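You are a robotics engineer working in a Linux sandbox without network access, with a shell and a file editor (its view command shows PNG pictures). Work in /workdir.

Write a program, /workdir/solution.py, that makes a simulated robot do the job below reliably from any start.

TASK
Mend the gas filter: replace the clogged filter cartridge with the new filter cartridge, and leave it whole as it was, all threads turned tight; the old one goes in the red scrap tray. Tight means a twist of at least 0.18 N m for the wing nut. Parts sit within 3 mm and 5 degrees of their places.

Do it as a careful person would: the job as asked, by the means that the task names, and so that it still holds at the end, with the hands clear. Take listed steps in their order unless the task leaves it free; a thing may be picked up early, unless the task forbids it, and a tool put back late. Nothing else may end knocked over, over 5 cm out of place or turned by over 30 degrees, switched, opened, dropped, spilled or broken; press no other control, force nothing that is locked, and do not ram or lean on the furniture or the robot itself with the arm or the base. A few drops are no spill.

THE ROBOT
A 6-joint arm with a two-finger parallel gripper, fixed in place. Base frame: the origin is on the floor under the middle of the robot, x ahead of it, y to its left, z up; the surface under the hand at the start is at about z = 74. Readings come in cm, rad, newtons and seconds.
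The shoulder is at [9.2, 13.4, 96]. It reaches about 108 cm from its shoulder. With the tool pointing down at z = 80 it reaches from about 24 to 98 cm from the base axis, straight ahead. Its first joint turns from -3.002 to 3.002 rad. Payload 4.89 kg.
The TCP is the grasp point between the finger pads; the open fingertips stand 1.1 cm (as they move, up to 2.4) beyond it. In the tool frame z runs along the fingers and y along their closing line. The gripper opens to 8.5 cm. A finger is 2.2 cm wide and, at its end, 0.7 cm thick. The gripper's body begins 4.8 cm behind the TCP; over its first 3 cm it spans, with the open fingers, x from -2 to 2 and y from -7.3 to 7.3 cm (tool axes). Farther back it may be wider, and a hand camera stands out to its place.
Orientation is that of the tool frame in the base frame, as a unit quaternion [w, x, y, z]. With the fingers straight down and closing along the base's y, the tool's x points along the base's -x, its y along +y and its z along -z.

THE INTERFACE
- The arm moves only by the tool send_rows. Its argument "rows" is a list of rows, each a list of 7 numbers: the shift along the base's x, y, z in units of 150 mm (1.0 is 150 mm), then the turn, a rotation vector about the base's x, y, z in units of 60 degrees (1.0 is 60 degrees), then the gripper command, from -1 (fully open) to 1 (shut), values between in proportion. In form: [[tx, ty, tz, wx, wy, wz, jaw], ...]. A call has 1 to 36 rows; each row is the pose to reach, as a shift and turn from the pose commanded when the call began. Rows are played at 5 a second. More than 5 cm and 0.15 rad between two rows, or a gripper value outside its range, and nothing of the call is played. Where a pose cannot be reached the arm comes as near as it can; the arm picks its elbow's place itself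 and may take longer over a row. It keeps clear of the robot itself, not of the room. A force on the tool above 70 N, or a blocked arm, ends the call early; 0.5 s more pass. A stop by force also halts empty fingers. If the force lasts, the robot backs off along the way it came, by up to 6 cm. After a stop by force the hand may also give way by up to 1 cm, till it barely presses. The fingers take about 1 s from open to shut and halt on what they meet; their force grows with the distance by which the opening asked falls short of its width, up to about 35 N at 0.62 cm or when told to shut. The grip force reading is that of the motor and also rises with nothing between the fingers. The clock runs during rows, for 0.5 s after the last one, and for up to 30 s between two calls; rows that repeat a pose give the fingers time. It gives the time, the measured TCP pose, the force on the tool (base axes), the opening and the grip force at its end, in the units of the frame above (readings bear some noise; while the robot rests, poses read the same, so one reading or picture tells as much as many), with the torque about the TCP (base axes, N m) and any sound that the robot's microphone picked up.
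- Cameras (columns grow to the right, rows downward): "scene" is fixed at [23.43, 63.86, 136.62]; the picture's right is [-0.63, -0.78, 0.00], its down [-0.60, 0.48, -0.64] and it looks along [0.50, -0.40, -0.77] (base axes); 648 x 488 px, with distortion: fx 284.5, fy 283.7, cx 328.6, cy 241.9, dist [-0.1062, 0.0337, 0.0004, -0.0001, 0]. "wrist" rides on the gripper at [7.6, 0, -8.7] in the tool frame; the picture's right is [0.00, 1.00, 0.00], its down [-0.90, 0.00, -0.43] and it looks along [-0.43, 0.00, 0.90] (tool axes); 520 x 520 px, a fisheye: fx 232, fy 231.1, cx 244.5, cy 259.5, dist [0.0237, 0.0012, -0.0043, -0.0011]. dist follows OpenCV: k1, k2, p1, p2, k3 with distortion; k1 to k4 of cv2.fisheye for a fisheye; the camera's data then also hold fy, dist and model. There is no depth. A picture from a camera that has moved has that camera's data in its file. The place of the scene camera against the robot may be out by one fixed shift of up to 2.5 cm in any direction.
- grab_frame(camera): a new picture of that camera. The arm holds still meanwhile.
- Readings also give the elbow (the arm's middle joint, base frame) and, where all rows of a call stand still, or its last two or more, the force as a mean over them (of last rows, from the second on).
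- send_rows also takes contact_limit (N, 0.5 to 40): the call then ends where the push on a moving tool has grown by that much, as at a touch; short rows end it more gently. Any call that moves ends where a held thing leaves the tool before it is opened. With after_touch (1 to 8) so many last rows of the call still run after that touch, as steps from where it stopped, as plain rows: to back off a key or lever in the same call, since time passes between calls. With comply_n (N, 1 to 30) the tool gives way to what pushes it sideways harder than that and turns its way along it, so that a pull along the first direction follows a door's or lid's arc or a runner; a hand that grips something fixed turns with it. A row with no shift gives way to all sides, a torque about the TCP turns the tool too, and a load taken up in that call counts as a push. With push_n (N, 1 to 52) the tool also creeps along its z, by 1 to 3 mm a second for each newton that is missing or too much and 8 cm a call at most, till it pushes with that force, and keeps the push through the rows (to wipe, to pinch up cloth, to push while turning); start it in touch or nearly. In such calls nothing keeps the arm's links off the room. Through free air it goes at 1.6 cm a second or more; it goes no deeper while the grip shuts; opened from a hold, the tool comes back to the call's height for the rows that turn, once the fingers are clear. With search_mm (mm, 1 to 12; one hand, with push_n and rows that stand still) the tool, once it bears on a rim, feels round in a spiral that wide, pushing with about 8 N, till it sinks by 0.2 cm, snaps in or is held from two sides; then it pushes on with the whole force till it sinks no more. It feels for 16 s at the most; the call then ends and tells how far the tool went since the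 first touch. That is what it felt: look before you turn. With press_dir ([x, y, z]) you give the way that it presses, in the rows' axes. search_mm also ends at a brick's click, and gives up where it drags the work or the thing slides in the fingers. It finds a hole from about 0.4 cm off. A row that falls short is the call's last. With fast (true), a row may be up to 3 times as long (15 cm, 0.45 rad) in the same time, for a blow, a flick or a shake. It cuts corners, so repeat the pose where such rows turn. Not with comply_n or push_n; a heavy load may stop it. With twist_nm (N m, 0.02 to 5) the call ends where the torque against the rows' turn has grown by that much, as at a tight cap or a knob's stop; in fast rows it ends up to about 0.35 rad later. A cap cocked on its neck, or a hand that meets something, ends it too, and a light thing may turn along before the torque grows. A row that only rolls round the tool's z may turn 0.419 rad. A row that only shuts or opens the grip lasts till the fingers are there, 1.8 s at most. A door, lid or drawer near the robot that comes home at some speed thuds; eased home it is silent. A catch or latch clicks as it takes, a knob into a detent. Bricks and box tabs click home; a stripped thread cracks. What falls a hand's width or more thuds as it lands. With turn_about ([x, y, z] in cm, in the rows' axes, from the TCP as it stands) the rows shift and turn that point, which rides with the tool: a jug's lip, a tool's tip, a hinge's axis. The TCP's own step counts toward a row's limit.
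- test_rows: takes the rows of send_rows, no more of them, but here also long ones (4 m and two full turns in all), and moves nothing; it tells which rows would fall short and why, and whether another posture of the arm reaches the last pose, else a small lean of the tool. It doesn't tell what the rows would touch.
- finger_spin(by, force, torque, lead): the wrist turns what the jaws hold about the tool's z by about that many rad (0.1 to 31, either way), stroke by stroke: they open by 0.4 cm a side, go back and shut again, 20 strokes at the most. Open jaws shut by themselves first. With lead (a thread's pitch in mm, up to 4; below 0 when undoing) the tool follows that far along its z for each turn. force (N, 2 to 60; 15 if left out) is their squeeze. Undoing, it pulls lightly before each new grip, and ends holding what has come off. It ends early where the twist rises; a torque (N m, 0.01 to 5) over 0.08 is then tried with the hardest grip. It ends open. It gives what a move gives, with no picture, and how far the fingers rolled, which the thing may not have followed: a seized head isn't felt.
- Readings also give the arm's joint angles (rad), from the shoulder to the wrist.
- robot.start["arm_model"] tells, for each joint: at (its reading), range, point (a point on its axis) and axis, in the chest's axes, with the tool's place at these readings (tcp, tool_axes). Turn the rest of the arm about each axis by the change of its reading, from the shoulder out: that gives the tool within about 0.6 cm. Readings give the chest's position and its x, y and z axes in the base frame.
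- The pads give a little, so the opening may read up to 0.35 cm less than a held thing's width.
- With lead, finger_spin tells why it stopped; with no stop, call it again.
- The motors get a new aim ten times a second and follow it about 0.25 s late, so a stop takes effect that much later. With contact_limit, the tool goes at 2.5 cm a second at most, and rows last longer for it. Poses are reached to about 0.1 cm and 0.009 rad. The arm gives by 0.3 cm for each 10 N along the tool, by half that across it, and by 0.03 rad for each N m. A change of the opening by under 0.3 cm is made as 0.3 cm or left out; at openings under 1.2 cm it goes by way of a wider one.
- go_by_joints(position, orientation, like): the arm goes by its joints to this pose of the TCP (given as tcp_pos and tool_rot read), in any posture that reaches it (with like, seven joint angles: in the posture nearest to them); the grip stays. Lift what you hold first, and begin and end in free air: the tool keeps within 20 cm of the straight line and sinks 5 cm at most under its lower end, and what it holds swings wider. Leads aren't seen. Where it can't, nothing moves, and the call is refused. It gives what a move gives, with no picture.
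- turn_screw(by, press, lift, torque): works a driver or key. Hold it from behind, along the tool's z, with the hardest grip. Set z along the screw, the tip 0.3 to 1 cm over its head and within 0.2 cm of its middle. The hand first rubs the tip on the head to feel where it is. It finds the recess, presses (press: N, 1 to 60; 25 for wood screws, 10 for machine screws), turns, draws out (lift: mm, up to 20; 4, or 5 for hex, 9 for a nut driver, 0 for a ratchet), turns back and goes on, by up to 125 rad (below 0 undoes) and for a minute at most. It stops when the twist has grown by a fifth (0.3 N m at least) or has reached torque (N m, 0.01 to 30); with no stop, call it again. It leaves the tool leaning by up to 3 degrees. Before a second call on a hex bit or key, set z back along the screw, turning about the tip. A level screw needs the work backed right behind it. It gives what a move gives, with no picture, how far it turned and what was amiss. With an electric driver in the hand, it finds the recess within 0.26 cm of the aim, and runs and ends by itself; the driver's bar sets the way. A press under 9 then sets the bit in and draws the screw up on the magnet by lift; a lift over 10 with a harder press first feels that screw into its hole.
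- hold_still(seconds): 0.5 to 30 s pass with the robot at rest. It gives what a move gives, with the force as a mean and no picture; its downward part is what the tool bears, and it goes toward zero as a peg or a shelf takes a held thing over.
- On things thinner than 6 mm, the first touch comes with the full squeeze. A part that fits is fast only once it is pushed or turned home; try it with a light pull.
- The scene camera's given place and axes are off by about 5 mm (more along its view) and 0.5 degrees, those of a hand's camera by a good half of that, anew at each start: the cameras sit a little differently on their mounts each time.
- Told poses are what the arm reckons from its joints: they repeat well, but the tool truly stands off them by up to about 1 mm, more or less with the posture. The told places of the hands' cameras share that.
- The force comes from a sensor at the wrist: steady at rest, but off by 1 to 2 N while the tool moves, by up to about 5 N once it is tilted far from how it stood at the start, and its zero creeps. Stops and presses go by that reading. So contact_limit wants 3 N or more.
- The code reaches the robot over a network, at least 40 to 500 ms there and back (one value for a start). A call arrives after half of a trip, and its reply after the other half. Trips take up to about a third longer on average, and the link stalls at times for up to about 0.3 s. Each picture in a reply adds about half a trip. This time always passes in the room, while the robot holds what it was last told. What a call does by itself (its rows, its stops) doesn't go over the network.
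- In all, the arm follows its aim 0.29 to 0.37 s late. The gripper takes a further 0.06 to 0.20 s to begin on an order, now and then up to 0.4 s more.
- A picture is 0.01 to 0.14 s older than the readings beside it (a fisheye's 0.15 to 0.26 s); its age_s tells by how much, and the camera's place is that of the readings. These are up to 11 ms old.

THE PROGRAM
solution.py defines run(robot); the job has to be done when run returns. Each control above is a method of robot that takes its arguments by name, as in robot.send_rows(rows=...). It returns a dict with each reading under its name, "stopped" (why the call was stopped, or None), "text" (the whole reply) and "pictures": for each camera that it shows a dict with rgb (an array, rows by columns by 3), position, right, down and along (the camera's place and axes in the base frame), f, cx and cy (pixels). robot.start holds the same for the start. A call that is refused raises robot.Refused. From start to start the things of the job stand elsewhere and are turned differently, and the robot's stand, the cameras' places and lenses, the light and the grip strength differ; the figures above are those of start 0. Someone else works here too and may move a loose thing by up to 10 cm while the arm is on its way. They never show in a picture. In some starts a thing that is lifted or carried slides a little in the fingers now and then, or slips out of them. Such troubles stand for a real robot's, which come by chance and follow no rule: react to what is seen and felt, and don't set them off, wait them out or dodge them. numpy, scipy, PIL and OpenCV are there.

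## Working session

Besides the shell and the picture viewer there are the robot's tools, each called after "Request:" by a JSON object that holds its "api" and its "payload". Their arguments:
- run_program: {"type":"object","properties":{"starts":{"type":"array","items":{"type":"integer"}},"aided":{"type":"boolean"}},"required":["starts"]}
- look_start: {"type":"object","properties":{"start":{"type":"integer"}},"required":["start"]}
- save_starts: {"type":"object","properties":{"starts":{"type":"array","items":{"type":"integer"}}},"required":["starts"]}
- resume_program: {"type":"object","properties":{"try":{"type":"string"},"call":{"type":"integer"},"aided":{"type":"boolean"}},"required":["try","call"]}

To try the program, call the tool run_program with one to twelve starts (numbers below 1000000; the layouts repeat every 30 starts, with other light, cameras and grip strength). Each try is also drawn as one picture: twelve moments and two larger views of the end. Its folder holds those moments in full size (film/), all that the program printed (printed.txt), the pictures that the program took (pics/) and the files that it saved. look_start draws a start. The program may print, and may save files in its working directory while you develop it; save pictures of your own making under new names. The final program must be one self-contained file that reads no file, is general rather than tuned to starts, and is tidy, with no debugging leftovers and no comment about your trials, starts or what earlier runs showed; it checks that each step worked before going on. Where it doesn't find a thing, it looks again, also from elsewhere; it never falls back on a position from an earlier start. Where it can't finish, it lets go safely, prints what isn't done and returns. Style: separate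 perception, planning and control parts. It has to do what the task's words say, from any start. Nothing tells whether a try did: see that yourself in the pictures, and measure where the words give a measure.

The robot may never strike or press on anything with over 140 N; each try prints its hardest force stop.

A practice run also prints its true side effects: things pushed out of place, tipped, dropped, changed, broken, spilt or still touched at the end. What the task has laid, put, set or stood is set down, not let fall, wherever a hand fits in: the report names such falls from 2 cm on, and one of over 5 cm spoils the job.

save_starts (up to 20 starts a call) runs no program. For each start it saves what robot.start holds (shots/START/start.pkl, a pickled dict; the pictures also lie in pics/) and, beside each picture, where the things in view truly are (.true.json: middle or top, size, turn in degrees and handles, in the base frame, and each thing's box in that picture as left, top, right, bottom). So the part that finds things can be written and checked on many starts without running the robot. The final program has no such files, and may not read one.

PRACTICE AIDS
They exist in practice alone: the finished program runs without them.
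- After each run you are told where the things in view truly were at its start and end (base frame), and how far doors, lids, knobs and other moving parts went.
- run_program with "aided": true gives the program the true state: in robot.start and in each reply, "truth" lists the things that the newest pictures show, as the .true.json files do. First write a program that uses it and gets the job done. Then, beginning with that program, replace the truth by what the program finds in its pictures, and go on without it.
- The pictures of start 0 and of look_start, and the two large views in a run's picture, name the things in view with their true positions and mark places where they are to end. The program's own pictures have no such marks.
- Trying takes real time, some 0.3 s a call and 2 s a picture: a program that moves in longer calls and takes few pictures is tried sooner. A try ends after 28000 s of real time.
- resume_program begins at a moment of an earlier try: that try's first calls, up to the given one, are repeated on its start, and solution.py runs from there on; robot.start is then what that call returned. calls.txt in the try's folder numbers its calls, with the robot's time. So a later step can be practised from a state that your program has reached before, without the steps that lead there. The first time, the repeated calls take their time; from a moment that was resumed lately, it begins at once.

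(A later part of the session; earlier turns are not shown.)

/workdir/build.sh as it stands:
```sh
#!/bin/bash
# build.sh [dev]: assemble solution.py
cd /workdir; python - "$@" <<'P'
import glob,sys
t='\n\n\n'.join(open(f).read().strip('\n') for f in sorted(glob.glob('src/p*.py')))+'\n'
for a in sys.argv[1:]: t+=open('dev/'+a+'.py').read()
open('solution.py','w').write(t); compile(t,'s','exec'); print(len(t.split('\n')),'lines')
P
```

```bash
cd /workdir; sed -n 340,680p src/p4_job.py
```

```text
    # ---- Putting down; each tells whether the part is then where it was meant to go ----

    def carry_over(self, foot, height, yaw=None):
        """Carry the part until it hangs above foot, this far above the bench."""
        if yaw is None:
            yaw = self.scene.carrying_yaw(self.hold, foot, height, self.arm.pose.yaw)
        self.travel(self.hold.pose_for(point(foot, BENCH_Z + height), yaw))

    def lower_onto(self, foot, creep=99.0):
        """Lower the part onto foot, the last creep cm slowly; how far above foot it touches."""
        arm = self.arm
        pose = self.hold.pose_for(foot, arm.pose.yaw)
        stopped = None
        if arm.pose.pos[2] > pose.pos[2] + creep:
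            stopped = arm.move(pose.shifted(creep * UP), step=0.5, contact_limit=TOUCH)
        if not stopped:
            arm.move(pose.shifted(-0.8 * UP), step=0.2, contact_limit=TOUCH)
        self.check_grip()
        return self.hold.underside(arm.measured)[2] - foot[2]

    def stand_on(self, foot, allowance=1.2):
        """Set the part that hangs above foot down there, unless it touches more than allowance too early."""
        part = self.hold.part
        self.watch_hold()
        if self.lower_onto(foot, 1.5) > allowance:
            self.lift(HOVER_HEIGHT)
            return False
        self.scene.loose[part] = Placement.upright(foot, self.hold.placement(self.arm.pose).wings)
        self.release()
        return True

    def park(self):
        """Stand the carried part on a free place of the bench."""
        taken = []
        for _ in range(ATTEMPTS):
            spot = self.scene.parking_spot(7.0 if self.hold.stands else 13.0, taken)
            self.carry_over(spot, HOVER_HEIGHT)
            if self.stand_on(spot, 1.2 + 2.0 * len(taken)):
                return True
            taken.append(spot)
        raise JobError(f"the {self.hold.part.name} could not be set down")

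    def put_in_tray(self):
        scene = self.scene
        for _ in range(ATTEMPTS):
            floor = scene.tray[0] + TRAY_FLOOR * UP
            self.carry_over(floor, HOVER_HEIGHT)
            if shows_tray_floor(self.look(), floor) and self.stand_on(floor):
                return self.scrap_is_in_tray()
            self.carry_over(floor, 2.5 * HOVER_HEIGHT, self.arm.pose.yaw)
            scene.tray = find_tray(self.look(), scene.tray[0], 24, 0.5) or scene.tray
        raise JobError("the clogged cartridge could not be set in the tray")

    def scrap_is_in_tray(self):
        scene = self.scene
        self.arm.opening = FULL_OPENING
        view = self.look_from(scene.overlook(scene.tray[0]).shifted(-8.0 * UP))
        scene.tray = find_tray(view, scene.tray[0], 24, 0.5) or scene.tray
        foot, score = best_place([view], lambda views, feet: standing_score(views, OLD_CARTRIDGE, feet, RED),
                                 scene.tray[0] + TRAY_FLOOR * UP, 6.0, 0.3, OLD_CARTRIDGE.height * UP)
        if score > 0.2:
            scene.loose[OLD_CARTRIDGE] = Placement.upright(foot)
        return score > 0.2

    def align_over_post(self, yaw):
        """Hang the part upright and centred above the stud."""
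        for _ in range(3):
            hold = self.hold
            self.carry_over(self.scene.filter, STUD_TOP + POST_MARGIN, yaw)
            self.watch_hold()
            if self.hold is hold:
                return

    def put_on_post(self):
        arm, scene, part = self.arm, self.scene, self.hold.part
        seat = scene.seat(part)
        self.align_over_post(scene.carrying_yaw(self.hold, seat, STUD_TOP + POST_MARGIN, scene.shape.bearing(seat)))
        self.lower_onto(seat)
        for searches_left in (2, 1, 0):
            self.watch_hold()
            if self.hold.underside(arm.measured)[2] < seat[2] + SEAT_TOLERANCE:
                scene.stack[part] = Placement.upright(seat)
                self.release()
                self.check_seated(part)
                return True
            if searches_left:
                arm.feel_for_hole(10)
        self.lift(STUD_TOP + POST_MARGIN)
        self.park()
        return False

    def check_seated(self, part):
        """The part counts as lost unless the camera shows it in its seat."""
        scene, seat = self.scene, self.scene.seat(part)
        foot, score = fit_height(self.look(), part, seat, -0.4, 1.2)
        if score > 0.5 and abs(foot[2] - seat[2]) < SEAT_TOLERANCE:
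            return
        del scene.stack[part]
        place = self.find_on_filter(part)
        if place is None or not np.allclose(place.foot, seat):
            raise PartLost
        scene.stack[part] = place

    # ---- The wing nut ----------------------------------------------------------------

    def regrip_nut(self, way):
        """Let go of the threaded nut and take it again with room to turn it this way.

        Gives the force reading in between.
        """
        arm, place = self.arm, self.hold.placement(self.arm.pose)
        place = Placement.upright(point(self.scene.filter, place.foot[2]), place.wings)
        pose = self.scene.nut_grip(place.foot, place.wings, way)
        self.hold = None
        arm.set_opening(approach_opening(NUT))
        arm.roll(pose.yaw - arm.pose.yaw)
        arm.move(pose, rest=2)
        unloaded = arm.upward_force
        if not arm.close_on(NUT):
            raise PartLost
        self.hold = Hold.between(NUT, place, pose)
        return unloaded

    def nut_is_threaded(self, unloaded):
        """Whether the held nut resists a light pull."""
        arm, pose = self.arm, self.arm.pose
        arm.move(pose.shifted(0.35 * UP), step=0.2, rest=3)
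        self.check_grip()
        if unloaded - arm.upward_force < 2.5:
            stopped = arm.move(pose.shifted(1.0 * UP), step=0.15, contact_limit=TOUCH)
            self.check_grip()
            if not stopped:
                return False
        arm.move(pose, step=0.2)
        return True

    def turn_nut(self, way, **options):
        """One stroke, following the thread; way 1 undoes. Gives why it was stopped."""
        angle = way * min(np.pi, self.scene.shape.room_to_turn(self.arm.pose, way))
        stopped = self.arm.roll(angle, THREAD_PITCH * angle / (2 * np.pi), **options)
        self.check_grip()
        return stopped

    def unscrew_nut(self, unloaded):
        """Turn the held nut until it is off the thread; one that only lies on the stud is not turned."""
        if not self.nut_is_threaded(unloaded):
            return
        for _ in range(30):
            self.turn_nut(1)
            if not self.nut_is_threaded(unloaded):
                return
            unloaded = self.regrip_nut(1)
        raise JobError("the wing nut does not come off")

    def start_nut(self):
        """Set the carried nut on the stud and turn it; whether its thread has caught."""
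        arm, scene = self.arm, self.scene
        tip = scene.filter + STUD_TOP * UP
        yaw = scene.nut_grip(tip, self.wings + 0.4, -1).yaw
        for attempt in range(ATTEMPTS):
            self.align_over_post(yaw)
            unloaded = arm.upward_force
            aim = tip + 0.15 * np.sqrt(attempt) * heading(2.4 * attempt)
            arm.move(self.hold.pose_for(aim + 0.8 * UP, yaw), step=0.5)
            self.lower_onto(aim)
            arm.move(self.hold.pose_for(aim, yaw).at_height(arm.pose.pos[2] - 0.12), rest=2)
            self.turn_nut(-1, step=0.2, twist_nm=0.15)
            if self.nut_is_threaded(unloaded):
                place = Placement.upright(tip - 0.2 * UP, self.hold.placement(arm.pose).wings)
                scene.stack[NUT], self.hold = place, Hold.between(NUT, place, arm.pose)
                return True
            self.lift(STUD_TOP + POST_MARGIN)
        return False

    def run_nut_down(self):
        """Turn the started nut until the twist rises; whether it went the whole length of the thread."""
        turned = np.pi
        for _ in range(30):
            self.regrip_nut(-1)
            yaw = self.arm.pose.yaw
            stopped = self.turn_nut(-1, step=0.2, twist_nm=0.15)
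            turned += yaw - self.arm.pose.yaw
            if stopped:
                break
        self.scene.stack[NUT] = self.hold.placement(self.arm.pose)
        return THREAD_PITCH * turned / (2 * np.pi) > STUD_TOP - NUT.seat - SEAT_TOLERANCE - 0.05

    def tighten_nut(self):
        """Turn the nut on in small steps; whether it then bears the final twist at rest."""
        arm = self.arm
        self.regrip_nut(-1)
        for _ in range(30):
            arm.roll(-0.05)
            arm.rest()
            self.check_grip()
            if arm.twist > FINAL_TWIST:
                arm.roll(0.02)
                return True
        return False

    def fit_nut(self):
        """Screw the carried nut home; one that is held aslant cannot be turned, and is parked for a new grip."""
        if abs(self.hold.lean) > 0.05 or not self.start_nut():
            self.park()
            return False
        tight = any(self.run_nut_down() and self.tighten_nut() for _ in range(2))
        self.scene.stack[NUT] = Placement.upright(self.scene.seat(NUT), self.hold.placement(self.arm.pose).wings)
        self.release()
        if not tight:
            raise PartLost
        self.check_seated(NUT)
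        return True

    # ---- Parts that have left the fingers --------------------------------------------

    def recover(self, part):
        """Find a lost part; if it has fallen over or lies awkwardly, stand it on a free place."""
        scene = self.scene
        place = self.find(part, self.lost_at)
        room = min(scene.distance(place.foot + 0.3 * UP), scene.beyond_tray(place.foot))
        if place.tilt < 0.1 and level_distance(place.foot, scene.filter) < 0.1:
            scene.stack[part] = place
        elif self.clear_neighbour(part, place):
            self.lost_at = place.foot
        elif place.tilt < 0.2 and room > part.extent + 1.0 and scene.choose_grip(part, place):
            scene.loose[part] = place
        else:
            self.fetch(part, place)

    def clear_neighbour(self, part, place):
        """Move aside a loose part that crowds the part at place, if it can be gripped; whether one was moved."""
        scene, neighbour = self.scene, self.scene.neighbour(part, place)
        if neighbour is None or neighbour in self.moved_aside:
            return False
        self.moved_aside.add(neighbour)
        scene.loose[part] = place
        movable = scene.choose_grip(neighbour, scene.loose[neighbour]) is not None
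        if movable:
            self.transfer(neighbour, self.park)
        del scene.loose[part]
        return movable

    def fetch(self, part, place):
        """Grip a part in any attitude, turn it as upright as the hand can and park it."""
        arm, scene = self.arm, self.scene
        _, pose, arm.opening, hold = scene.righting_grip(part, place, self.tried_grips)
        self.tried_grips.append(pose)
        self.travel(scene.headroom(pose.shifted(3.0 * UP), arm.opening))
        stopped = arm.move(pose.shifted(0.5 * UP), step=0.4, contact_limit=TOUCH)
        stopped = stopped or arm.move(pose.shifted(-0.5 * UP), step=0.1, contact_limit=TOUCH - 1)
        if stopped and arm.pose.pos[2] > pose.pos[2] + 0.5:
            raise PartLost
        width = pinch(part, place, pose.yaw)[1]
        if stopped:     # the fingertips stretch out as they close
            stretch = fingertip_reach(width) - fingertip_reach(arm.opening)
            arm.move(arm.pose.shifted((stretch * np.cos(pose.lean) + 0.04) * UP), rest=1)
        arm.set_opening(max(0.0, width - 1.2), rows=3)
        if not arm.gripping or abs(arm.width - width) > 0.9:
            raise PartLost
        self.hold, self.sight_error = hold, None
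        if level_distance(place.foot, scene.filter) < 2 * part.extent:
            self.lift(STUD_TOP + POST_MARGIN)
        else:
            self.lift(hold.underside(scene.headroom(pose, arm.width, hold))[2] - BENCH_Z)
        self.park()
        self.lost_at, self.tried_grips = scene.loose.pop(part).foot, []

    # ---- The whole -------------------------------------------------------------------

    def transfer(self, part, deliver):
        """Pick a part up from wherever it is and deliver it, anew until that has worked."""
        scene, self.tried_grips = self.scene, []
        for _ in range(8 * ATTEMPTS):
            try:
                if part in scene.stack:
                    self.pick_from_post(part)
                elif part in scene.loose:
                    self.pick_from_bench(part)
                else:
                    self.recover(part)
                if self.hold and deliver():
                    return
            except PartLost:
                self.lost_at = self.arm.measured.pos
                self.let_go()
                scene.stack.pop(part, None)
                scene.loose.pop(part, None)
        raise JobError(f"the {part.name} could not be put in its place")

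    def finish(self):
        """Check from above that the scrap is still in its tray, and leave the hand there."""
        if not self.scrap_is_in_tray():
            self.transfer(OLD_CARTRIDGE, self.put_in_tray)

    def steps(self):
        """The steps of the job, in order."""
        def move(part, deliver):
            return lambda: self.transfer(part, deliver)

        return [("find the things", self.survey),
                ("measure the filter", self.measure_filter),
                ("take off the wing nut", move(NUT, self.park)),
                ("take off the bowl", move(BOWL, self.park)),
                ("take off the ring", move(RING, self.park)),
                ("put the clogged cartridge in the tray", move(OLD_CARTRIDGE, self.put_in_tray)),
                ("fit the new cartridge", move(NEW_CARTRIDGE, self.put_on_post)),
                ("fit the ring", move(RING, self.put_on_post)),
                ("fit the bowl", move(BOWL, self.put_on_post)),
                ("fit and tighten the wing nut", move(NUT, self.fit_nut)),
                ("check the tray", self.finish)]

    def give_up(self):
        """Set down what the hand holds, on a free place if that can be done, and clear the hand."""
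        if self.hold and self.hold.part not in self.scene.stack:
            with suppress(Exception):
                if level_distance(self.arm.pose.pos, self.scene.filter) < 4.0:
                    self.lift(STUD_TOP + POST_MARGIN)
                self.park()
        with suppress(self.robot.Refused):
            self.let_go()


def run(robot):
    job = Job(robot)
    steps = job.steps()
    for index, (_, step) in enumerate(steps):
        try:
            step()
        except Exception as error:      # whatever it is, the hand is to be left empty and clear
            job.give_up()
            print(f"Stopped: {error}. Not done: " + "; ".join(name for name, _ in steps[index:]) + ".")
            return
    print("The filter is mended.")
```

Request:
{"api": "run_program", "payload": {"starts": [1020,1021,1022,1023,1024,1025,1026,1027,1028,1029,1030,1031]}}

```text
start 1020: the program ran to its end; ended at 607 s after 325 calls; force stops 0; side effects: none; picture: runs/042_start1020/film.png
truly, at the start (base frame, cm): new filter cartridge middle [35.7, 69.8, 76.2], turned 162.0 degrees; filter bowl middle [54.5, 50.0, 81.3], turned -90.0 degrees; wing nut middle [54.5, 50.0, 85.4], turned -90.0 degrees; scrap top [53.9, 34.8, 74.4], turned -90.0 degrees; red scrap tray middle [53.9, 34.8, 75.5], turned -90.0 degrees; filter leaflet middle [76.2, 52.5, 87.3], turned -79.0 degrees
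truly, at the end (base frame, cm): filter bowl middle [54.5, 50.0, 81.3], turned -100.0 degrees; wing nut middle [54.5, 50.0, 85.4], turned -100.0 degrees; clogged filter cartridge middle [53.5, 34.9, 76.6], turned -105.0 degrees; scrap top [53.9, 34.8, 74.4], turned -90.0 degrees; red scrap tray middle [53.9, 34.8, 75.5], turned -90.0 degrees; filter leaflet middle [76.2, 52.5, 87.3], turned -79.0 degrees
The filter is mended.

start 1021: the program ran to its end; ended at 631 s after 321 calls; force stops 0; side effects: none; picture: runs/042_start1021/film.png
truly, at the start (base frame, cm): new filter cartridge middle [72.6, 5.9, 76.2], turned -1.0 degrees; filter bowl middle [69.5, -15.0, 81.3], turned -90.0 degrees; wing nut middle [69.5, -15.0, 85.4], turned -90.0 degrees; scrap top [69.0, -35.6, 74.4], turned -73.0 degrees
truly, at the end (base frame, cm): filter bowl middle [69.5, -14.9, 81.3], turned -108.0 degrees; wing nut middle [69.5, -15.0, 85.4], turned -100.0 degrees; clogged filter cartridge middle [69.0, -35.5, 76.6], turned -90.0 degrees; scrap top [69.0, -35.6, 74.4], turned -73.0 degrees; red scrap tray middle [69.0, -35.6, 75.5], turned -73.0 degrees; filter leaflet middle [97.5, -27.4, 87.3], turned -100.0 degrees
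The filter is mended.

start 1022: the program ran to its end; ended at 793 s after 418 calls; force stops 0; side effects: none; picture: runs/042_start1022/film.png
truly, at the start (base frame, cm): new filter cartridge middle [67.8, 55.4, 76.2], turned -106.0 degrees; filter bowl middle [59.5, 50.0, 81.3], turned -90.0 degrees; wing nut middle [59.5, 50.0, 85.4], turned -90.0 degrees; scrap top [54.9, 23.9, 74.4], turned -55.0 degrees; red scrap tray middle [54.9, 23.9, 75.5], turned -55.0 degrees
truly, at the end (base frame, cm): filter bowl middle [59.5, 50.0, 81.3], turned 168.0 degrees; wing nut middle [59.5, 50.0, 85.4], turned 80.0 degrees; clogged filter cartridge middle [55.1, 24.0, 76.6], turned -92.0 degrees; scrap top [54.9, 23.9, 74.4], turned -55.0 degrees; red scrap tray middle [54.9, 23.9, 75.5], turned -55.0 degrees; filter leaflet middle [84.4, 51.2, 87.3], turned -82.0 degrees
The filter is mended.

start 1023: the program ran to its end; ended at 678 s after 326 calls; force stops 0; side effects: none; picture: runs/042_start1023/film.png
truly, at the start (base frame, cm): new filter cartridge middle [61.2, 56.8, 76.2], turned 87.0 degrees; filter bowl middle [54.5, 45.0, 81.3], turned -90.0 degrees; wing nut middle [54.5, 45.0, 85.4], turned -90.0 degrees; scrap top [58.8, 18.6, 74.4], turned -107.0 degrees
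truly, at the end (base frame, cm): filter bowl middle [54.5, 45.0, 81.3], turned -110.0 degrees; wing nut middle [54.5, 45.0, 85.4], turned -102.0 degrees; clogged filter cartridge middle [58.9, 18.9, 76.6], turned -121.0 degrees; scrap top [58.8, 18.6, 74.4], turned -107.0 degrees; red scrap tray middle [58.8, 18.6, 75.5], turned -107.0 degrees; ear defenders middle [90.0, -7.0, 78.1], turned -60.0 degrees
The filter is mended.

start 1024: the program ran to its end; ended at 614 s after 323 calls; force stops 0; side effects: none; picture: runs/042_start1024/film.png
truly, at the start (base frame, cm): new filter cartridge middle [43.9, 62.5, 76.2], turned 175.0 degrees; filter bowl middle [59.5, 50.0, 81.3], turned -90.0 degrees; wing nut middle [59.5, 50.0, 85.4], turned -90.0 degrees; scrap top [48.3, 34.1, 74.4], turned -99.0 degrees
truly, at the end (base frame, cm): filter bowl middle [59.5, 50.0, 81.3], turned -100.0 degrees; wing nut middle [59.5, 50.0, 85.4], turned -104.0 degrees; clogged filter cartridge middle [48.5, 34.0, 76.6], turned -120.0 degrees; scrap top [48.3, 34.1, 74.4], turned -99.0 degrees; red scrap tray middle [48.3, 34.1, 75.5], turned -99.0 degrees; filter leaflet middle [78.2, 61.5, 87.3], turned -90.0 degrees
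The filter is mended.

start 1025: the program ran to its end; ended at 602 s after 321 calls; force stops 0; side effects: none; picture: runs/042_start1025/film.png
truly, at the start (base frame, cm): new filter cartridge middle [41.3, 36.8, 76.2], turned 64.0 degrees; filter bowl middle [54.5, 40.0, 81.3], turned -90.0 degrees; wing nut middle [54.5, 40.0, 85.4], turned -90.0 degrees; scrap top [54.6, 21.6, 74.4], turned -99.0 degrees; red scrap tray middle [54.6, 21.6, 75.5], turned -99.0 degrees
truly, at the end (base frame, cm): filter bowl middle [54.5, 40.0, 81.3], turned -99.0 degrees; wing nut middle [54.5, 40.0, 85.4], turned -98.0 degrees; clogged filter cartridge middle [54.5, 21.5, 76.6], turned -105.0 degrees; scrap top [54.6, 21.6, 74.4], turned -99.0 degrees; red scrap tray middle [54.6, 21.6, 75.5], turned -99.0 degrees; filter leaflet middle [78.2, 45.7, 87.3], turned -101.0 degrees
The filter is mended.

start 1026: the program ran to its end; ended at 642 s after 344 calls; force stops 0; side effects: none; picture: runs/042_start1026/film.png
truly, at the start (base frame, cm): new filter cartridge middle [42.4, 59.6, 76.2], turned 84.0 degrees; filter bowl middle [54.5, 45.0, 81.3], turned -90.0 degrees; wing nut middle [54.5, 45.0, 85.4], turned -90.0 degrees; scrap top [42.8, 29.1, 74.4], turned -94.0 degrees; red scrap tray middle [42.8, 29.1, 75.5], turned -94.0 degrees
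truly, at the end (base frame, cm): filter bowl middle [54.5, 45.0, 81.3], turned -98.0 degrees; wing nut middle [54.5, 45.0, 85.4], turned 79.0 degrees; clogged filter cartridge middle [42.4, 29.0, 76.6], turned -105.0 degrees; scrap top [42.8, 29.1, 74.4], turned -94.0 degrees; red scrap tray middle [42.8, 29.1, 75.5], turned -94.0 degrees
The filter is mended.

start 1027: the program ran to its end; ended at 688 s after 366 calls; force stops 0; side effects: none; picture: runs/042_start1027/film.png
truly, at the start (base frame, cm): new filter cartridge middle [49.4, 68.9, 76.2], turned 167.0 degrees; filter bowl middle [59.5, 55.0, 81.3], turned -90.0 degrees; wing nut middle [59.5, 55.0, 85.4], turned -90.0 degrees; scrap top [49.8, 36.2, 74.4], turned -70.0 degrees
truly, at the end (base frame, cm): filter bowl middle [59.5, 55.0, 81.3], turned -105.0 degrees; wing nut middle [59.5, 55.0, 85.4], turned 78.0 degrees; clogged filter cartridge middle [50.0, 36.5, 76.6], turned -90.0 degrees; scrap top [49.8, 36.2, 74.4], turned -70.0 degrees; red scrap tray middle [49.8, 36.2, 75.5], turned -70.0 degrees
The filter is mended.

start 1028: the program ran to its end; ended at 653 s after 320 calls; force stops 0; side effects: none; picture: runs/042_start1028/film.png
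truly, at the start (base frame, cm): new filter cartridge middle [76.0, 66.1, 76.2], turned 177.0 degrees; filter bowl middle [64.5, 60.0, 81.3], turned -90.0 degrees; wing nut middle [64.5, 60.0, 85.4], turned -90.0 degrees; scrap top [73.3, 35.8, 74.4], turned -88.0 degrees
truly, at the end (base frame, cm): filter bowl middle [64.5, 60.0, 81.3], turned -94.0 degrees; wing nut middle [64.5, 60.0, 85.4], turned -99.0 degrees; clogged filter cartridge middle [73.0, 36.0, 76.6], turned -104.0 degrees; scrap top [73.3, 35.8, 74.4], turned -88.0 degrees; red scrap tray middle [73.3, 35.8, 75.5], turned -88.0 degrees; filter leaflet middle [91.5, 69.2, 87.3], turned -90.0 degrees; ear defenders middle [100.0, 8.0, 78.1], turned -60.0 degrees
The filter is mended.

start 1029: the program ran to its end; ended at 969 s after 533 calls; force stops 0; side effects: none; picture: runs/042_start1029/film.png
truly, at the start (base frame, cm): new filter cartridge middle [41.0, 39.6, 76.2], turned -108.0 degrees; filter bowl middle [54.5, 40.0, 81.3], turned -90.0 degrees; wing nut middle [54.5, 40.0, 85.4], turned -90.0 degrees; scrap top [47.3, 23.7, 74.4], turned -50.0 degrees
truly, at the end (base frame, cm): filter bowl middle [54.5, 40.0, 81.3], turned -103.0 degrees; wing nut middle [54.5, 40.0, 85.4], turned -104.0 degrees; clogged filter cartridge middle [47.5, 23.4, 76.6], turned -91.0 degrees; scrap top [47.3, 23.7, 74.4], turned -50.0 degrees; red scrap tray middle [47.3, 23.7, 75.5], turned -50.0 degrees; filter leaflet middle [81.7, 31.1, 87.3], turned -92.0 degrees
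The filter is mended.

start 1030: the program ran to its end; ended at 586 s after 330 calls; force stops 0; side effects: none; picture: runs/042_start1030/film.png
truly, at the start (base frame, cm): new filter cartridge middle [55.4, 53.8, 76.2], turned -69.0 degrees; filter bowl middle [59.5, 40.0, 81.3], turned -90.0 degrees; wing nut middle [59.5, 40.0, 85.4], turned -90.0 degrees; scrap top [62.3, 12.5, 74.4], turned -87.0 degrees; red scrap tray middle [62.3, 12.5, 75.5], turned -87.0 degrees
truly, at the end (base frame, cm): filter bowl middle [59.5, 40.0, 81.3], turned -88.0 degrees; wing nut middle [59.5, 40.0, 85.4], turned 74.0 degrees; clogged filter cartridge middle [62.1, 12.4, 76.6], turned -105.0 degrees; scrap top [62.3, 12.5, 74.4], turned -87.0 degrees; red scrap tray middle [62.3, 12.5, 75.5], turned -87.0 degrees; ear defenders middle [95.0, -12.0, 78.1], turned -60.0 degrees
The filter is mended.

start 1031: the program ran to its end; ended at 622 s after 339 calls; force stops 0; side effects: none; picture: runs/042_start1031/film.png
truly, at the start (base frame, cm): new filter cartridge middle [90.4, -58.1, 76.2], turned 53.0 degrees; filter bowl middle [60.0, -59.5, 81.3], turned -180.0 degrees; wing nut middle [60.0, -59.5, 85.4], turned -180.0 degrees; scrap top [33.3, -54.5, 74.4], turned 165.0 degrees; red scrap tray middle [33.3, -54.5, 75.5], turned 165.0 degrees
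truly, at the end (base frame, cm): filter bowl middle [60.0, -59.5, 81.3], turned 174.0 degrees; wing nut middle [60.0, -59.5, 85.4], turned 169.0 degrees; clogged filter cartridge middle [33.0, -54.9, 76.6], turned 150.0 degrees; scrap top [33.3, -54.5, 74.4], turned 165.0 degrees; red scrap tray middle [33.3, -54.5, 75.5], turned 165.0 degrees; filter leaflet middle [55.9, -86.9, 87.3], turned 163.0 degrees
The filter is mended.
```

View /workdir/runs/042_start1029/film.png

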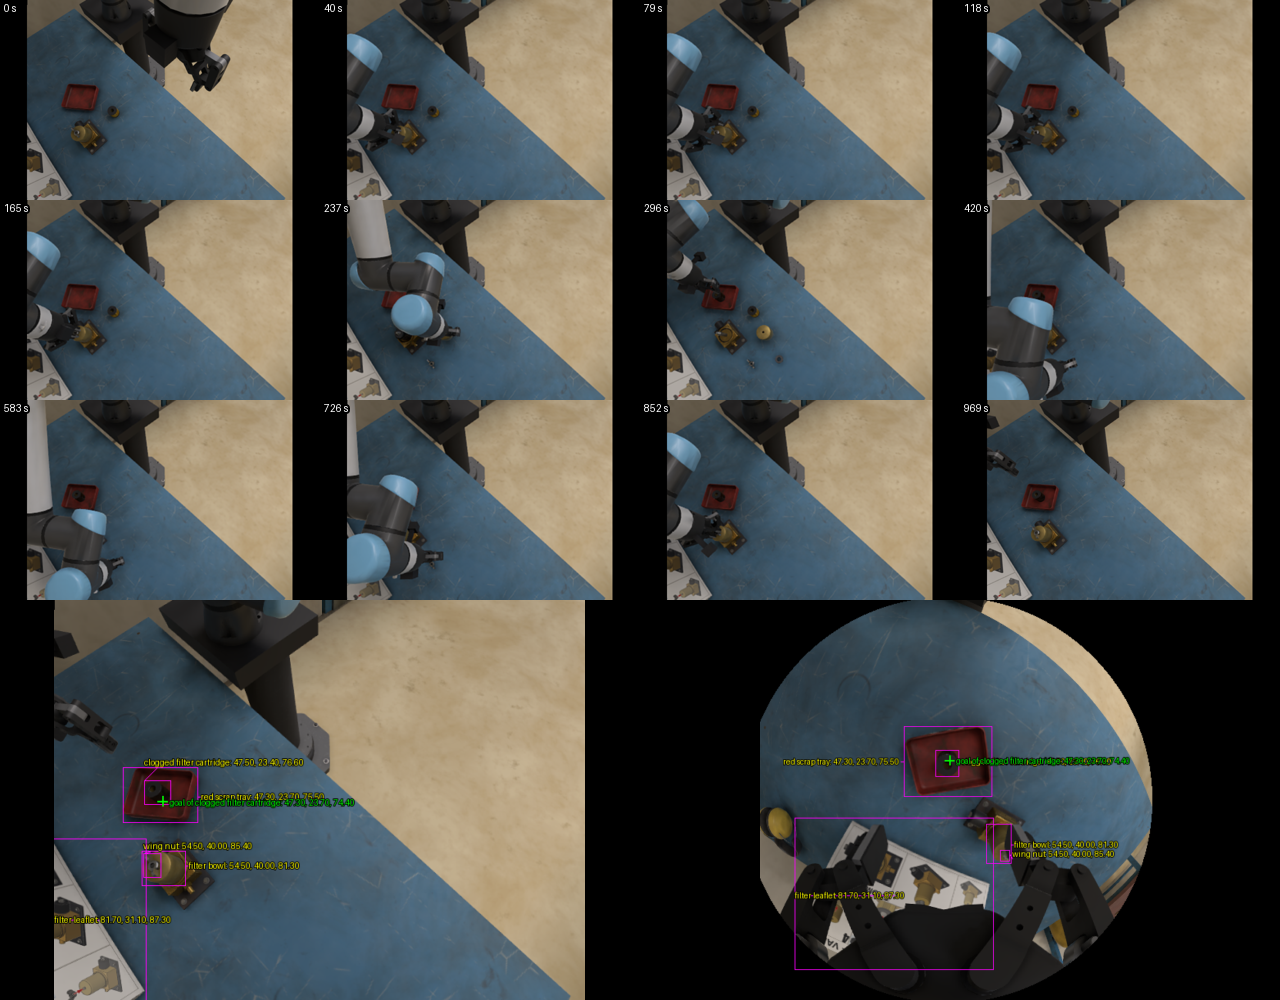

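```bash
cd /workdir; ls runs/042_start1022; head -c 1500 runs/042_start1022/calls.txt; echo; cat dev/slips.py | head -40; cat dev/lg.sh; cat dev/logger.py
```

```text
calls.txt
film
film.png
pics
printed.txt
solution.py
1 0.9 s send_rows
2 3.9 s send_rows
3 4.0 s grab_frame
4 6.9 s send_rows
5 7.0 s grab_frame
6 9.6 s send_rows
7 9.7 s grab_frame
8 12.4 s send_rows
9 12.5 s grab_frame
10 19.0 s send_rows
11 19.2 s grab_frame
12 20.8 s send_rows
13 21.0 s grab_frame
14 25.4 s send_rows
15 25.5 s grab_frame
16 27.2 s send_rows
17 27.3 s grab_frame
18 31.8 s send_rows
19 31.9 s grab_frame
20 33.5 s send_rows
21 33.7 s grab_frame
22 36.5 s send_rows
23 39.6 s send_rows
24 41.9 s send_rows
25 42.0 s grab_frame
26 43.9 s send_rows
27 45.0 s send_rows
28 47.4 s send_rows
29 49.1 s send_rows
30 50.3 s send_rows
31 52.2 s send_rows
32 54.6 s send_rows
33 55.9 s send_rows
34 58.0 s send_rows
35 60.4 s send_rows
36 62.1 s send_rows
37 63.3 s send_rows
38 64.8 s send_rows
39 67.2 s send_rows
40 68.5 s send_rows
41 70.6 s send_rows
42 73.0 s send_rows
43 74.7 s send_rows
44 75.9 s send_rows
45 77.8 s send_rows
46 80.2 s send_rows
47 81.5 s send_rows
48 83.7 s send_rows
49 86.0 s send_rows
50 87.7 s send_rows
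51 88.9 s send_rows
52 90.8 s send_rows
53 93.2 s send_rows
54 94.5 s send_rows
55 96.7 s send_rows
56 99.0 s send_rows
57 100.7 s send_rows
58 101.9 s send_rows
59 103.4 s send_rows
60 105.8 s send_rows
61 107.1 s send_rows
62 109.2 s send_rows
63 111.6 s send_rows
64 113.3 s send_rows
65 114.5 s send_rows
66 116.0 s send_rows
67 118.3 s send_rows
68 119.7 s send_rows
69 121.8 s send_rows
70 124.2 s send_rows
71 125.9 s send_rows
72 127.0 s send_rows
73 128.6 s send_rows
74 130.9 s send_rows
75 132.
from lib import *
for d in sorted(glob.glob('/workdir/runs/%s_*'%sys.argv[1])):
    R=Run(d.split('/')[-1]); part=''; prev=None; inj=False
    for l in R.log:
        w=l.split()
        if len(w)<3: continue
        if '> transfer' in l or '> pick_from' in l or '> take_off' in l: part=w[4] if len(w)>4 else part
        if 'INJECT' in l: inj=True
        m=re.search(r'\. (\d+) .*?\[(\S+), (\S+), (\S+)\]',l)
        if m:
            p=np.array(list(map(float,m.groups()[1:])))
            if 'left the tool' in l or inj:
                nn=[k for k in sorted(R.fr) if k>int(w[0]) and R.truth(k,part)][:1]; t=R.truth(nn[0],part) if nn else None
                print(R.name,w[0],'INJ' if inj else 'SLIP',part,'r%.1f z%.1f'%(level_distance(prev,R.filter),prev[2]-74),'> r%.1f z%.1f'%(level_distance(p,R.filter),p[2]-74),'=>',t and 'r%.1f z%.1f t%d'%(level_distance(t['centre'],R.filter),t['centre'][2]-74,t['tilt']))
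            prev=p; inj=False
#!/bin/bash
# lg.sh run from to [all]
f=/workdir/runs/$1/log.txt
awk -v a=$2 -v b=$3 '$1>=a && $1<=b' $f | if [ -z "$4" ]; then grep -v '^ *[0-9]* *[0-9.]* *\. .*[0-9] *$' | grep -v 'turn_nut\|regrip_nut\|nut_is_thr\|> watch_hold\|> locate\|< locate\|PIC$'; else cat; fi | sed 's/  */ /g; s/ [0-9.]*s$//; s/, / /g' | cut -c1-170


# ---- practice only ----
import pickle as _pk, time as _tm, traceback as _tb
_LOG=open('log.txt','w'); _DEPTH=[0]; _FRAMES=[]; _N=[0]; _CLK=[0.0]
def _w(*a): _LOG.write('%4d %5.1f '%(_N[0],_CLK[0])+'  '*_DEPTH[0]+' '.join(map(str,a))+'\n'); _LOG.flush()
def _f(x):
    if isinstance(x,Part): return x.name.split()[-1] if 'cartridge' not in x.name else x.name.split()[0]
    if isinstance(x,Pose): return 'P(%s y%.0f l%.0f)'%(_f(x.pos),np.degrees(x.yaw),np.degrees(x.lean))
    if isinstance(x,Placement): return 'Pl(%s w%.0f%s)'%(_f(x.foot),np.degrees(x.wings),'' if x.axis[2]>0.999 else ' t%.0f h%.0f'%(np.degrees(x.tilt),np.degrees(direction(x.axis))))
    if isinstance(x,Hold): return 'H(%s l%.1f w%.0f)'%(_f(x.inside.foot),np.degrees(x.lean),np.degrees(x.inside.wings))
    if isinstance(x,View): return 'V%s'%x.picture.get('n','')
    if isinstance(x,np.ndarray): return '['+' '.join('%.2f'%v for v in x)+']' if x.ndim==1 and x.size<9 else 'arr'
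    if isinstance(x,(float,np.floating)): return '%.2f'%x
    if isinstance(x,(list,tuple)): return '('+','.join(_f(v) for v in x[:8])+')'
    if x is None or isinstance(x,(str,int,bool,np.bool_)): return str(x)[:70]
    return getattr(x,'__name__','.')
def _wrapm(cls,name):
    fn=getattr(cls,name)
    def g(self,*a,**k):
        _w('>',name,*map(_f,a)); _DEPTH[0]+=1
        try: r=fn(self,*a,**k)
        except BaseException as e:
            _DEPTH[0]-=1; _w('!',name,type(e).__name__,e)
            if not isinstance(e,(JobError,PartLost)) and _DEPTH[0]==0: _w(_tb.format_exc())
            raise
        _DEPTH[0]-=1
        if r is not None or name in('take_hold','watch_hold','locate'): _w('<',name,_f(r if r is not None or name=='locate' else self.hold))
        return r
    g.__name__=name; setattr(cls,name,g)
def _wrapf(name):
    fn=globals()[name]
    def g(*a,**k):
        t=_tm.process_time(); r=fn(*a,**k); _w('=',name,*[_f(x) for x in a[:2] if isinstance(x,(Part,View)) or isinstance(x,list) and isinstance(x[0],View)],'->',_f(r),'%.1fs'%(_tm.process_time()-t)); return r
    globals()[name]=g
for _n,_v in list(vars(Job).items()):
    if callable(_v) and _n not in('__init__','look','check_grip','steps','look_from','try_view','travel','rise','carry_over','look_round'): _wrapm(Job,_n)
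for _n in('best_place','refine_standing','fit_height','find_valve_turn','likely_spots','fit_silhouette','calibrate','wing_angle','find_tray','find_leaflet',"fit_on_post","hole_contrast"):
    if _n in globals(): _wrapf(_n)

_JOB=[None]; _init=Job.__init__
def _i(self,r): _init(self,r); _JOB[0]=self
Job.__init__=_i
_SHORT={'wing nut':'nut','filter bowl':'bowl','swarf catcher ring':'ring','clogged filter cartridge':'clogged','new filter cartridge':'new','red scrap tray':'tray'}
class _Proxy:
    def __init__(s,r): s.r=r; s.start=r.start; s.Refused=r.Refused; s.last=r.start; s.seen={}
    def send_rows(s,**k):
        try: r=s.r.send_rows(**k)
        except s.Refused as e: _w('REFUSED',e); raise
        _N[0]+=1; _CLK[0]=r['clock']; s.last=r
        j=r['joint angles']; extra=[l for l in r['text'].split('\n') if 'sound' in l.lower() or 'hear' in l.lower()]
        _w('.',len(k['rows']),*(['SHORT'] if 'out of reach' in r['text'] else []),*[a[:7] for a in k if a!='rows'],r['tcp_pos'],'y%.0f'%np.degrees(j[0]-j[-1]),'F',r.get('mean force',r['force']),'T',r['ft_torque'][2],'w',r['width'],'g',r['gripper_force'],('STOP '+r['stopped'][:110]) if r['stopped'] else '',*extra)
        if 'search_mm' in k: _w('TEXT',r['text'][:400].replace('\n',' | '))
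        return r
    def grab_frame(s,**k):
        r=s.r.grab_frame(**k); _N[0]+=1; p=r['pictures'][k['camera']]; p['n']=_N[0]
        q={a:b for a,b in p.items() if a!='rgb'}
        _FRAMES.append(dict(n=_N[0],cam=k['camera'],pic=q,png=cv2.imencode('.png',p['rgb'])[1],mount=_JOB[0].mount_error.copy(),filter=_JOB[0].scene.filter,hold=None if _JOB[0].hold is None else dict(part=_f(_JOB[0].hold.part),foot=_JOB[0].hold.inside.foot,lean=_JOB[0].hold.lean,axes=_JOB[0].hold.inside.axes),known=None if _JOB[0].scene.bench is None else [x.astype(np.float32) for x in _JOB[0].scene.pieces()],sight=_JOB[0].sight_error,truth=r.get('truth'),last={a:b for a,b in s.last.items() if a not in('pictures','truth')}))
        ch=[]
        for t in r.get('truth') or []:
            if t['name'] in _SHORT:
                v='%s%s y%.0f t%.0f'%(_SHORT[t['name']],t['centre'],t['yaw'],t['tilt'])
                if s.seen.get(t['name'])!=v: ch.append(v)
                s.seen[t['name']]=v
        _w('PIC',*ch)
        return r
    def __getattr__(s,n):
        f=getattr(s.r,n)
        def g(**k):
            r=f(**k); _N[0]+=1; _w('.',n,r.get('text','')[:200].replace('\n',' | ')); return r
        return g
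_run=run
def run(robot):
    try: _run(_Proxy(robot))
    except BaseException: _w(_tb.format_exc()); print('CRASH',_tb.format_exc()[-300:])
    finally: _pk.dump(_FRAMES,open('frames.pkl','wb'))
```

```bash
cd /workdir; ls runs/042_start1029/pics | wc -l; ls runs/042_start1029/pics | head -4; ls runs/042_start1022/pics | wc -l; ls runs/042_start1020/pics | wc -l; cat runs/042_start1029/printed.txt
cat > dev/sheet.py <<'E'
import sys,glob,cv2,numpy as np
d=sys.argv[1]; a,b,st=map(int,sys.argv[2:5]); S=int(sys.argv[5]) if len(sys.argv)>5 else 210
fs=sorted(glob.glob('/workdir/runs/%s/pics/*wrist.*g'%d))[a:b:st]
ims=[]
for f in fs:
    im=cv2.resize(cv2.imread(f),(S,S),interpolation=cv2.INTER_AREA); cv2.putText(im,f.split('/')[-1][:4],(2,14),0,0.5,(0,255,255),1); ims.append(im)
W=1260//S
while len(ims)%W: ims.append(np.zeros((S,S,3),np.uint8))
cv2.imwrite('/tmp/a.png',np.vstack([np.hstack(ims[i:i+W]) for i in range(0,len(ims),W)])); print(len(fs))
E
```

```text
236
000_scene.json
000_scene.png
000_wrist.json
000_wrist.png
168
110
The filter is mended.
```

```bash
cd /workdir; python dev/sheet.py 042_start1029 36 108 2
```

```text
36
```

View /tmp/a.png

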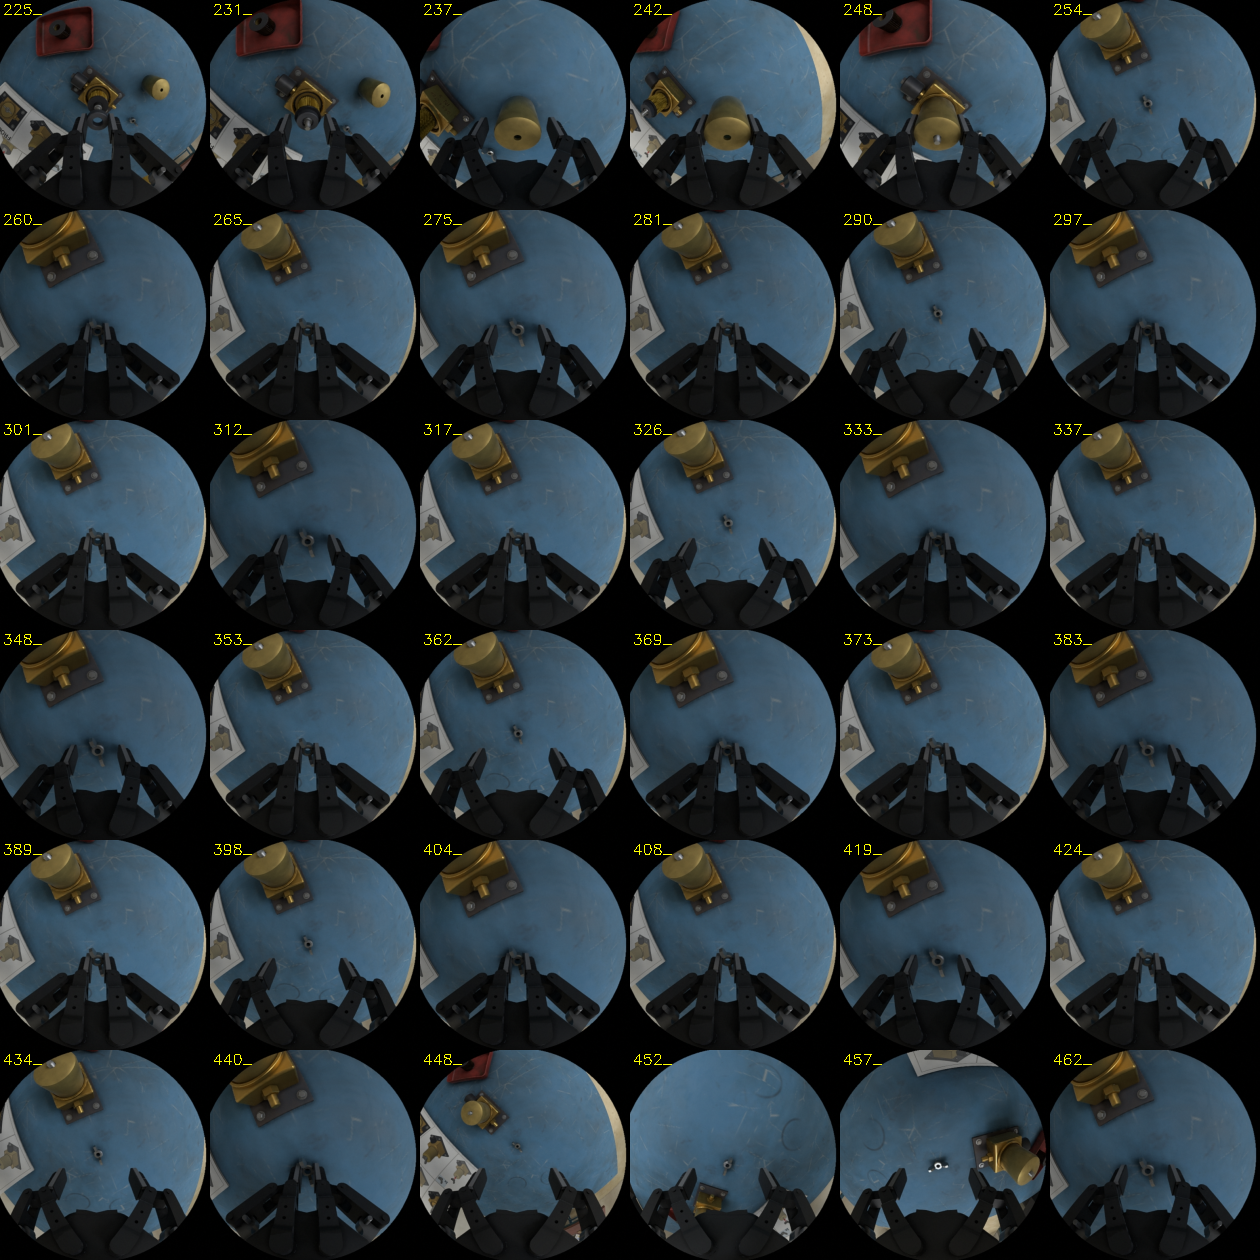

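```bash
cd /workdir; python dev/sheet.py 042_start1022 40 84 2; cp -r src src_v4; cp solution.py /tmp/final_v4.py; ./build.sh logger
```

```text
22
2141 lines
```

View /tmp/a.png

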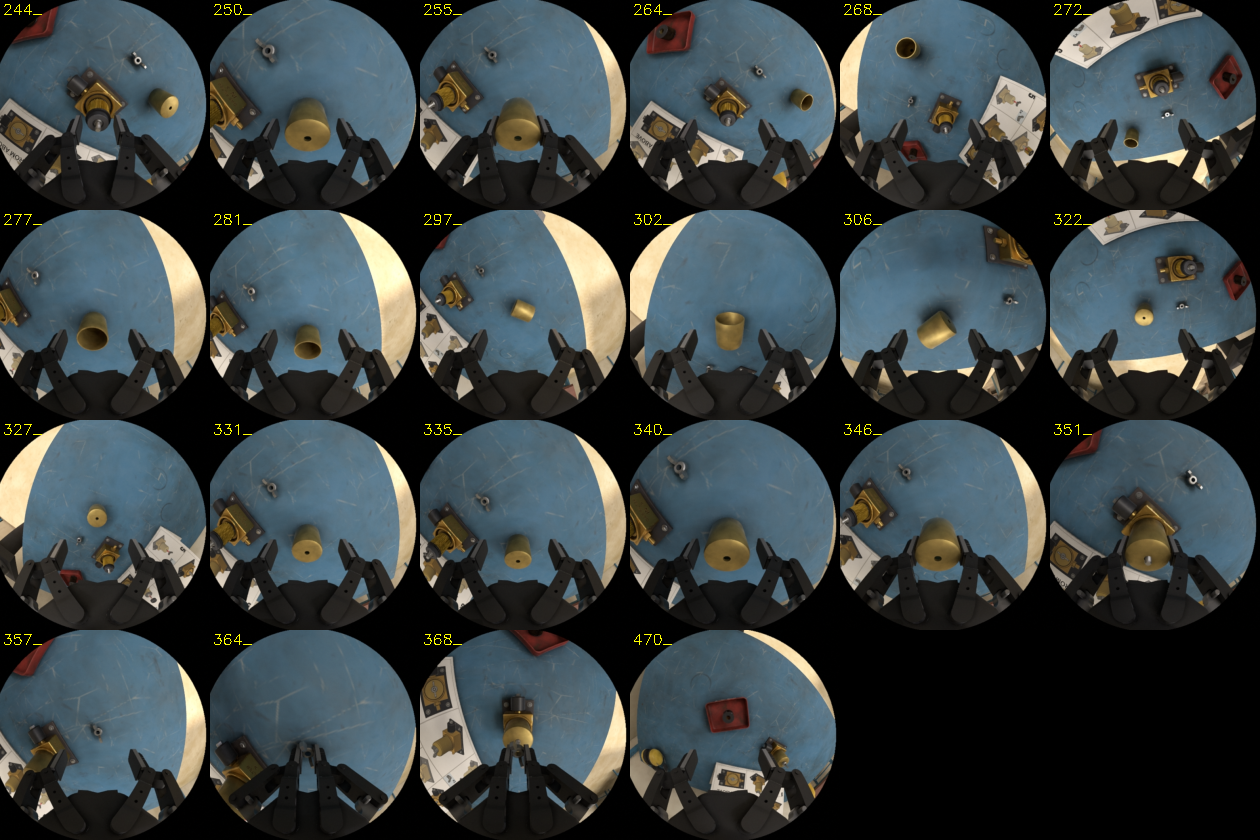

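Request:
{"api": "run_program", "payload": {"starts": [1029,1022,1027], "aided": true}}

```text
start 1029: the program ran to its end; ended at 762 s after 404 calls; force stops 0; side effects: none; picture: runs/043_start1029/film.png
truly, at the start (base frame, cm): new filter cartridge middle [41.0, 39.6, 76.2], turned -108.0 degrees; filter bowl middle [54.5, 40.0, 81.3], turned -90.0 degrees; wing nut middle [54.5, 40.0, 85.4], turned -90.0 degrees; scrap top [47.3, 23.7, 74.4], turned -50.0 degrees
truly, at the end (base frame, cm): filter bowl middle [54.5, 40.0, 81.3], turned -105.0 degrees; wing nut middle [54.5, 40.0, 85.4], turned 74.0 degrees; clogged filter cartridge middle [47.5, 23.5, 76.6], turned -90.0 degrees; scrap top [47.3, 23.7, 74.4], turned -50.0 degrees; red scrap tray middle [47.3, 23.7, 75.5], turned -50.0 degrees; filter leaflet middle [81.7, 31.1, 87.3], turned -92.0 degrees
The filter is mended.

start 1022: the program ran to its end; ended at 895 s after 447 calls; force stops 0; side effects: gf bowl on the floor; picture: runs/043_start1022/film.png
truly, at the start (base frame, cm): new filter cartridge middle [67.8, 55.4, 76.2], turned -106.0 degrees; filter bowl middle [59.5, 50.0, 81.3], turned -90.0 degrees; wing nut middle [59.5, 50.0, 85.4], turned -90.0 degrees; scrap top [54.9, 23.9, 74.4], turned -55.0 degrees; red scrap tray middle [54.9, 23.9, 75.5], turned -55.0 degrees
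truly, at the end (base frame, cm): new filter cartridge middle [59.5, 50.0, 80.6], turned -91.0 degrees; swarf catcher ring middle [59.5, 50.0, 83.3], turned -91.0 degrees; wing nut middle [47.4, 49.9, 75.1], turned 89.0 degrees; clogged filter cartridge middle [55.1, 24.0, 76.6], turned -91.0 degrees; scrap top [54.9, 23.9, 74.4], turned -55.0 degrees; ear defenders middle [95.3, -1.4, 78.1], turned -57.0 degrees
Stopped: the filter bowl cannot be reached. Not done: fit the bowl; fit and tighten the wing nut; check the tray.

start 1027: the program ran to its end; ended at 605 s after 325 calls; force stops 0; side effects: none; picture: runs/043_start1027/film.png
truly, at the start (base frame, cm): new filter cartridge middle [49.4, 68.9, 76.2], turned 167.0 degrees; filter bowl middle [59.5, 55.0, 81.3], turned -90.0 degrees; wing nut middle [59.5, 55.0, 85.4], turned -90.0 degrees; scrap top [49.8, 36.2, 74.4], turned -70.0 degrees
truly, at the end (base frame, cm): filter bowl middle [59.5, 55.0, 81.3], turned -105.0 degrees; wing nut middle [59.5, 55.0, 85.4], turned -104.0 degrees; clogged filter cartridge middle [49.9, 36.5, 76.6], turned -89.0 degrees; scrap top [49.8, 36.2, 74.4], turned -70.0 degrees; red scrap tray middle [49.8, 36.2, 75.5], turned -70.0 degrees
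The filter is mended.
```

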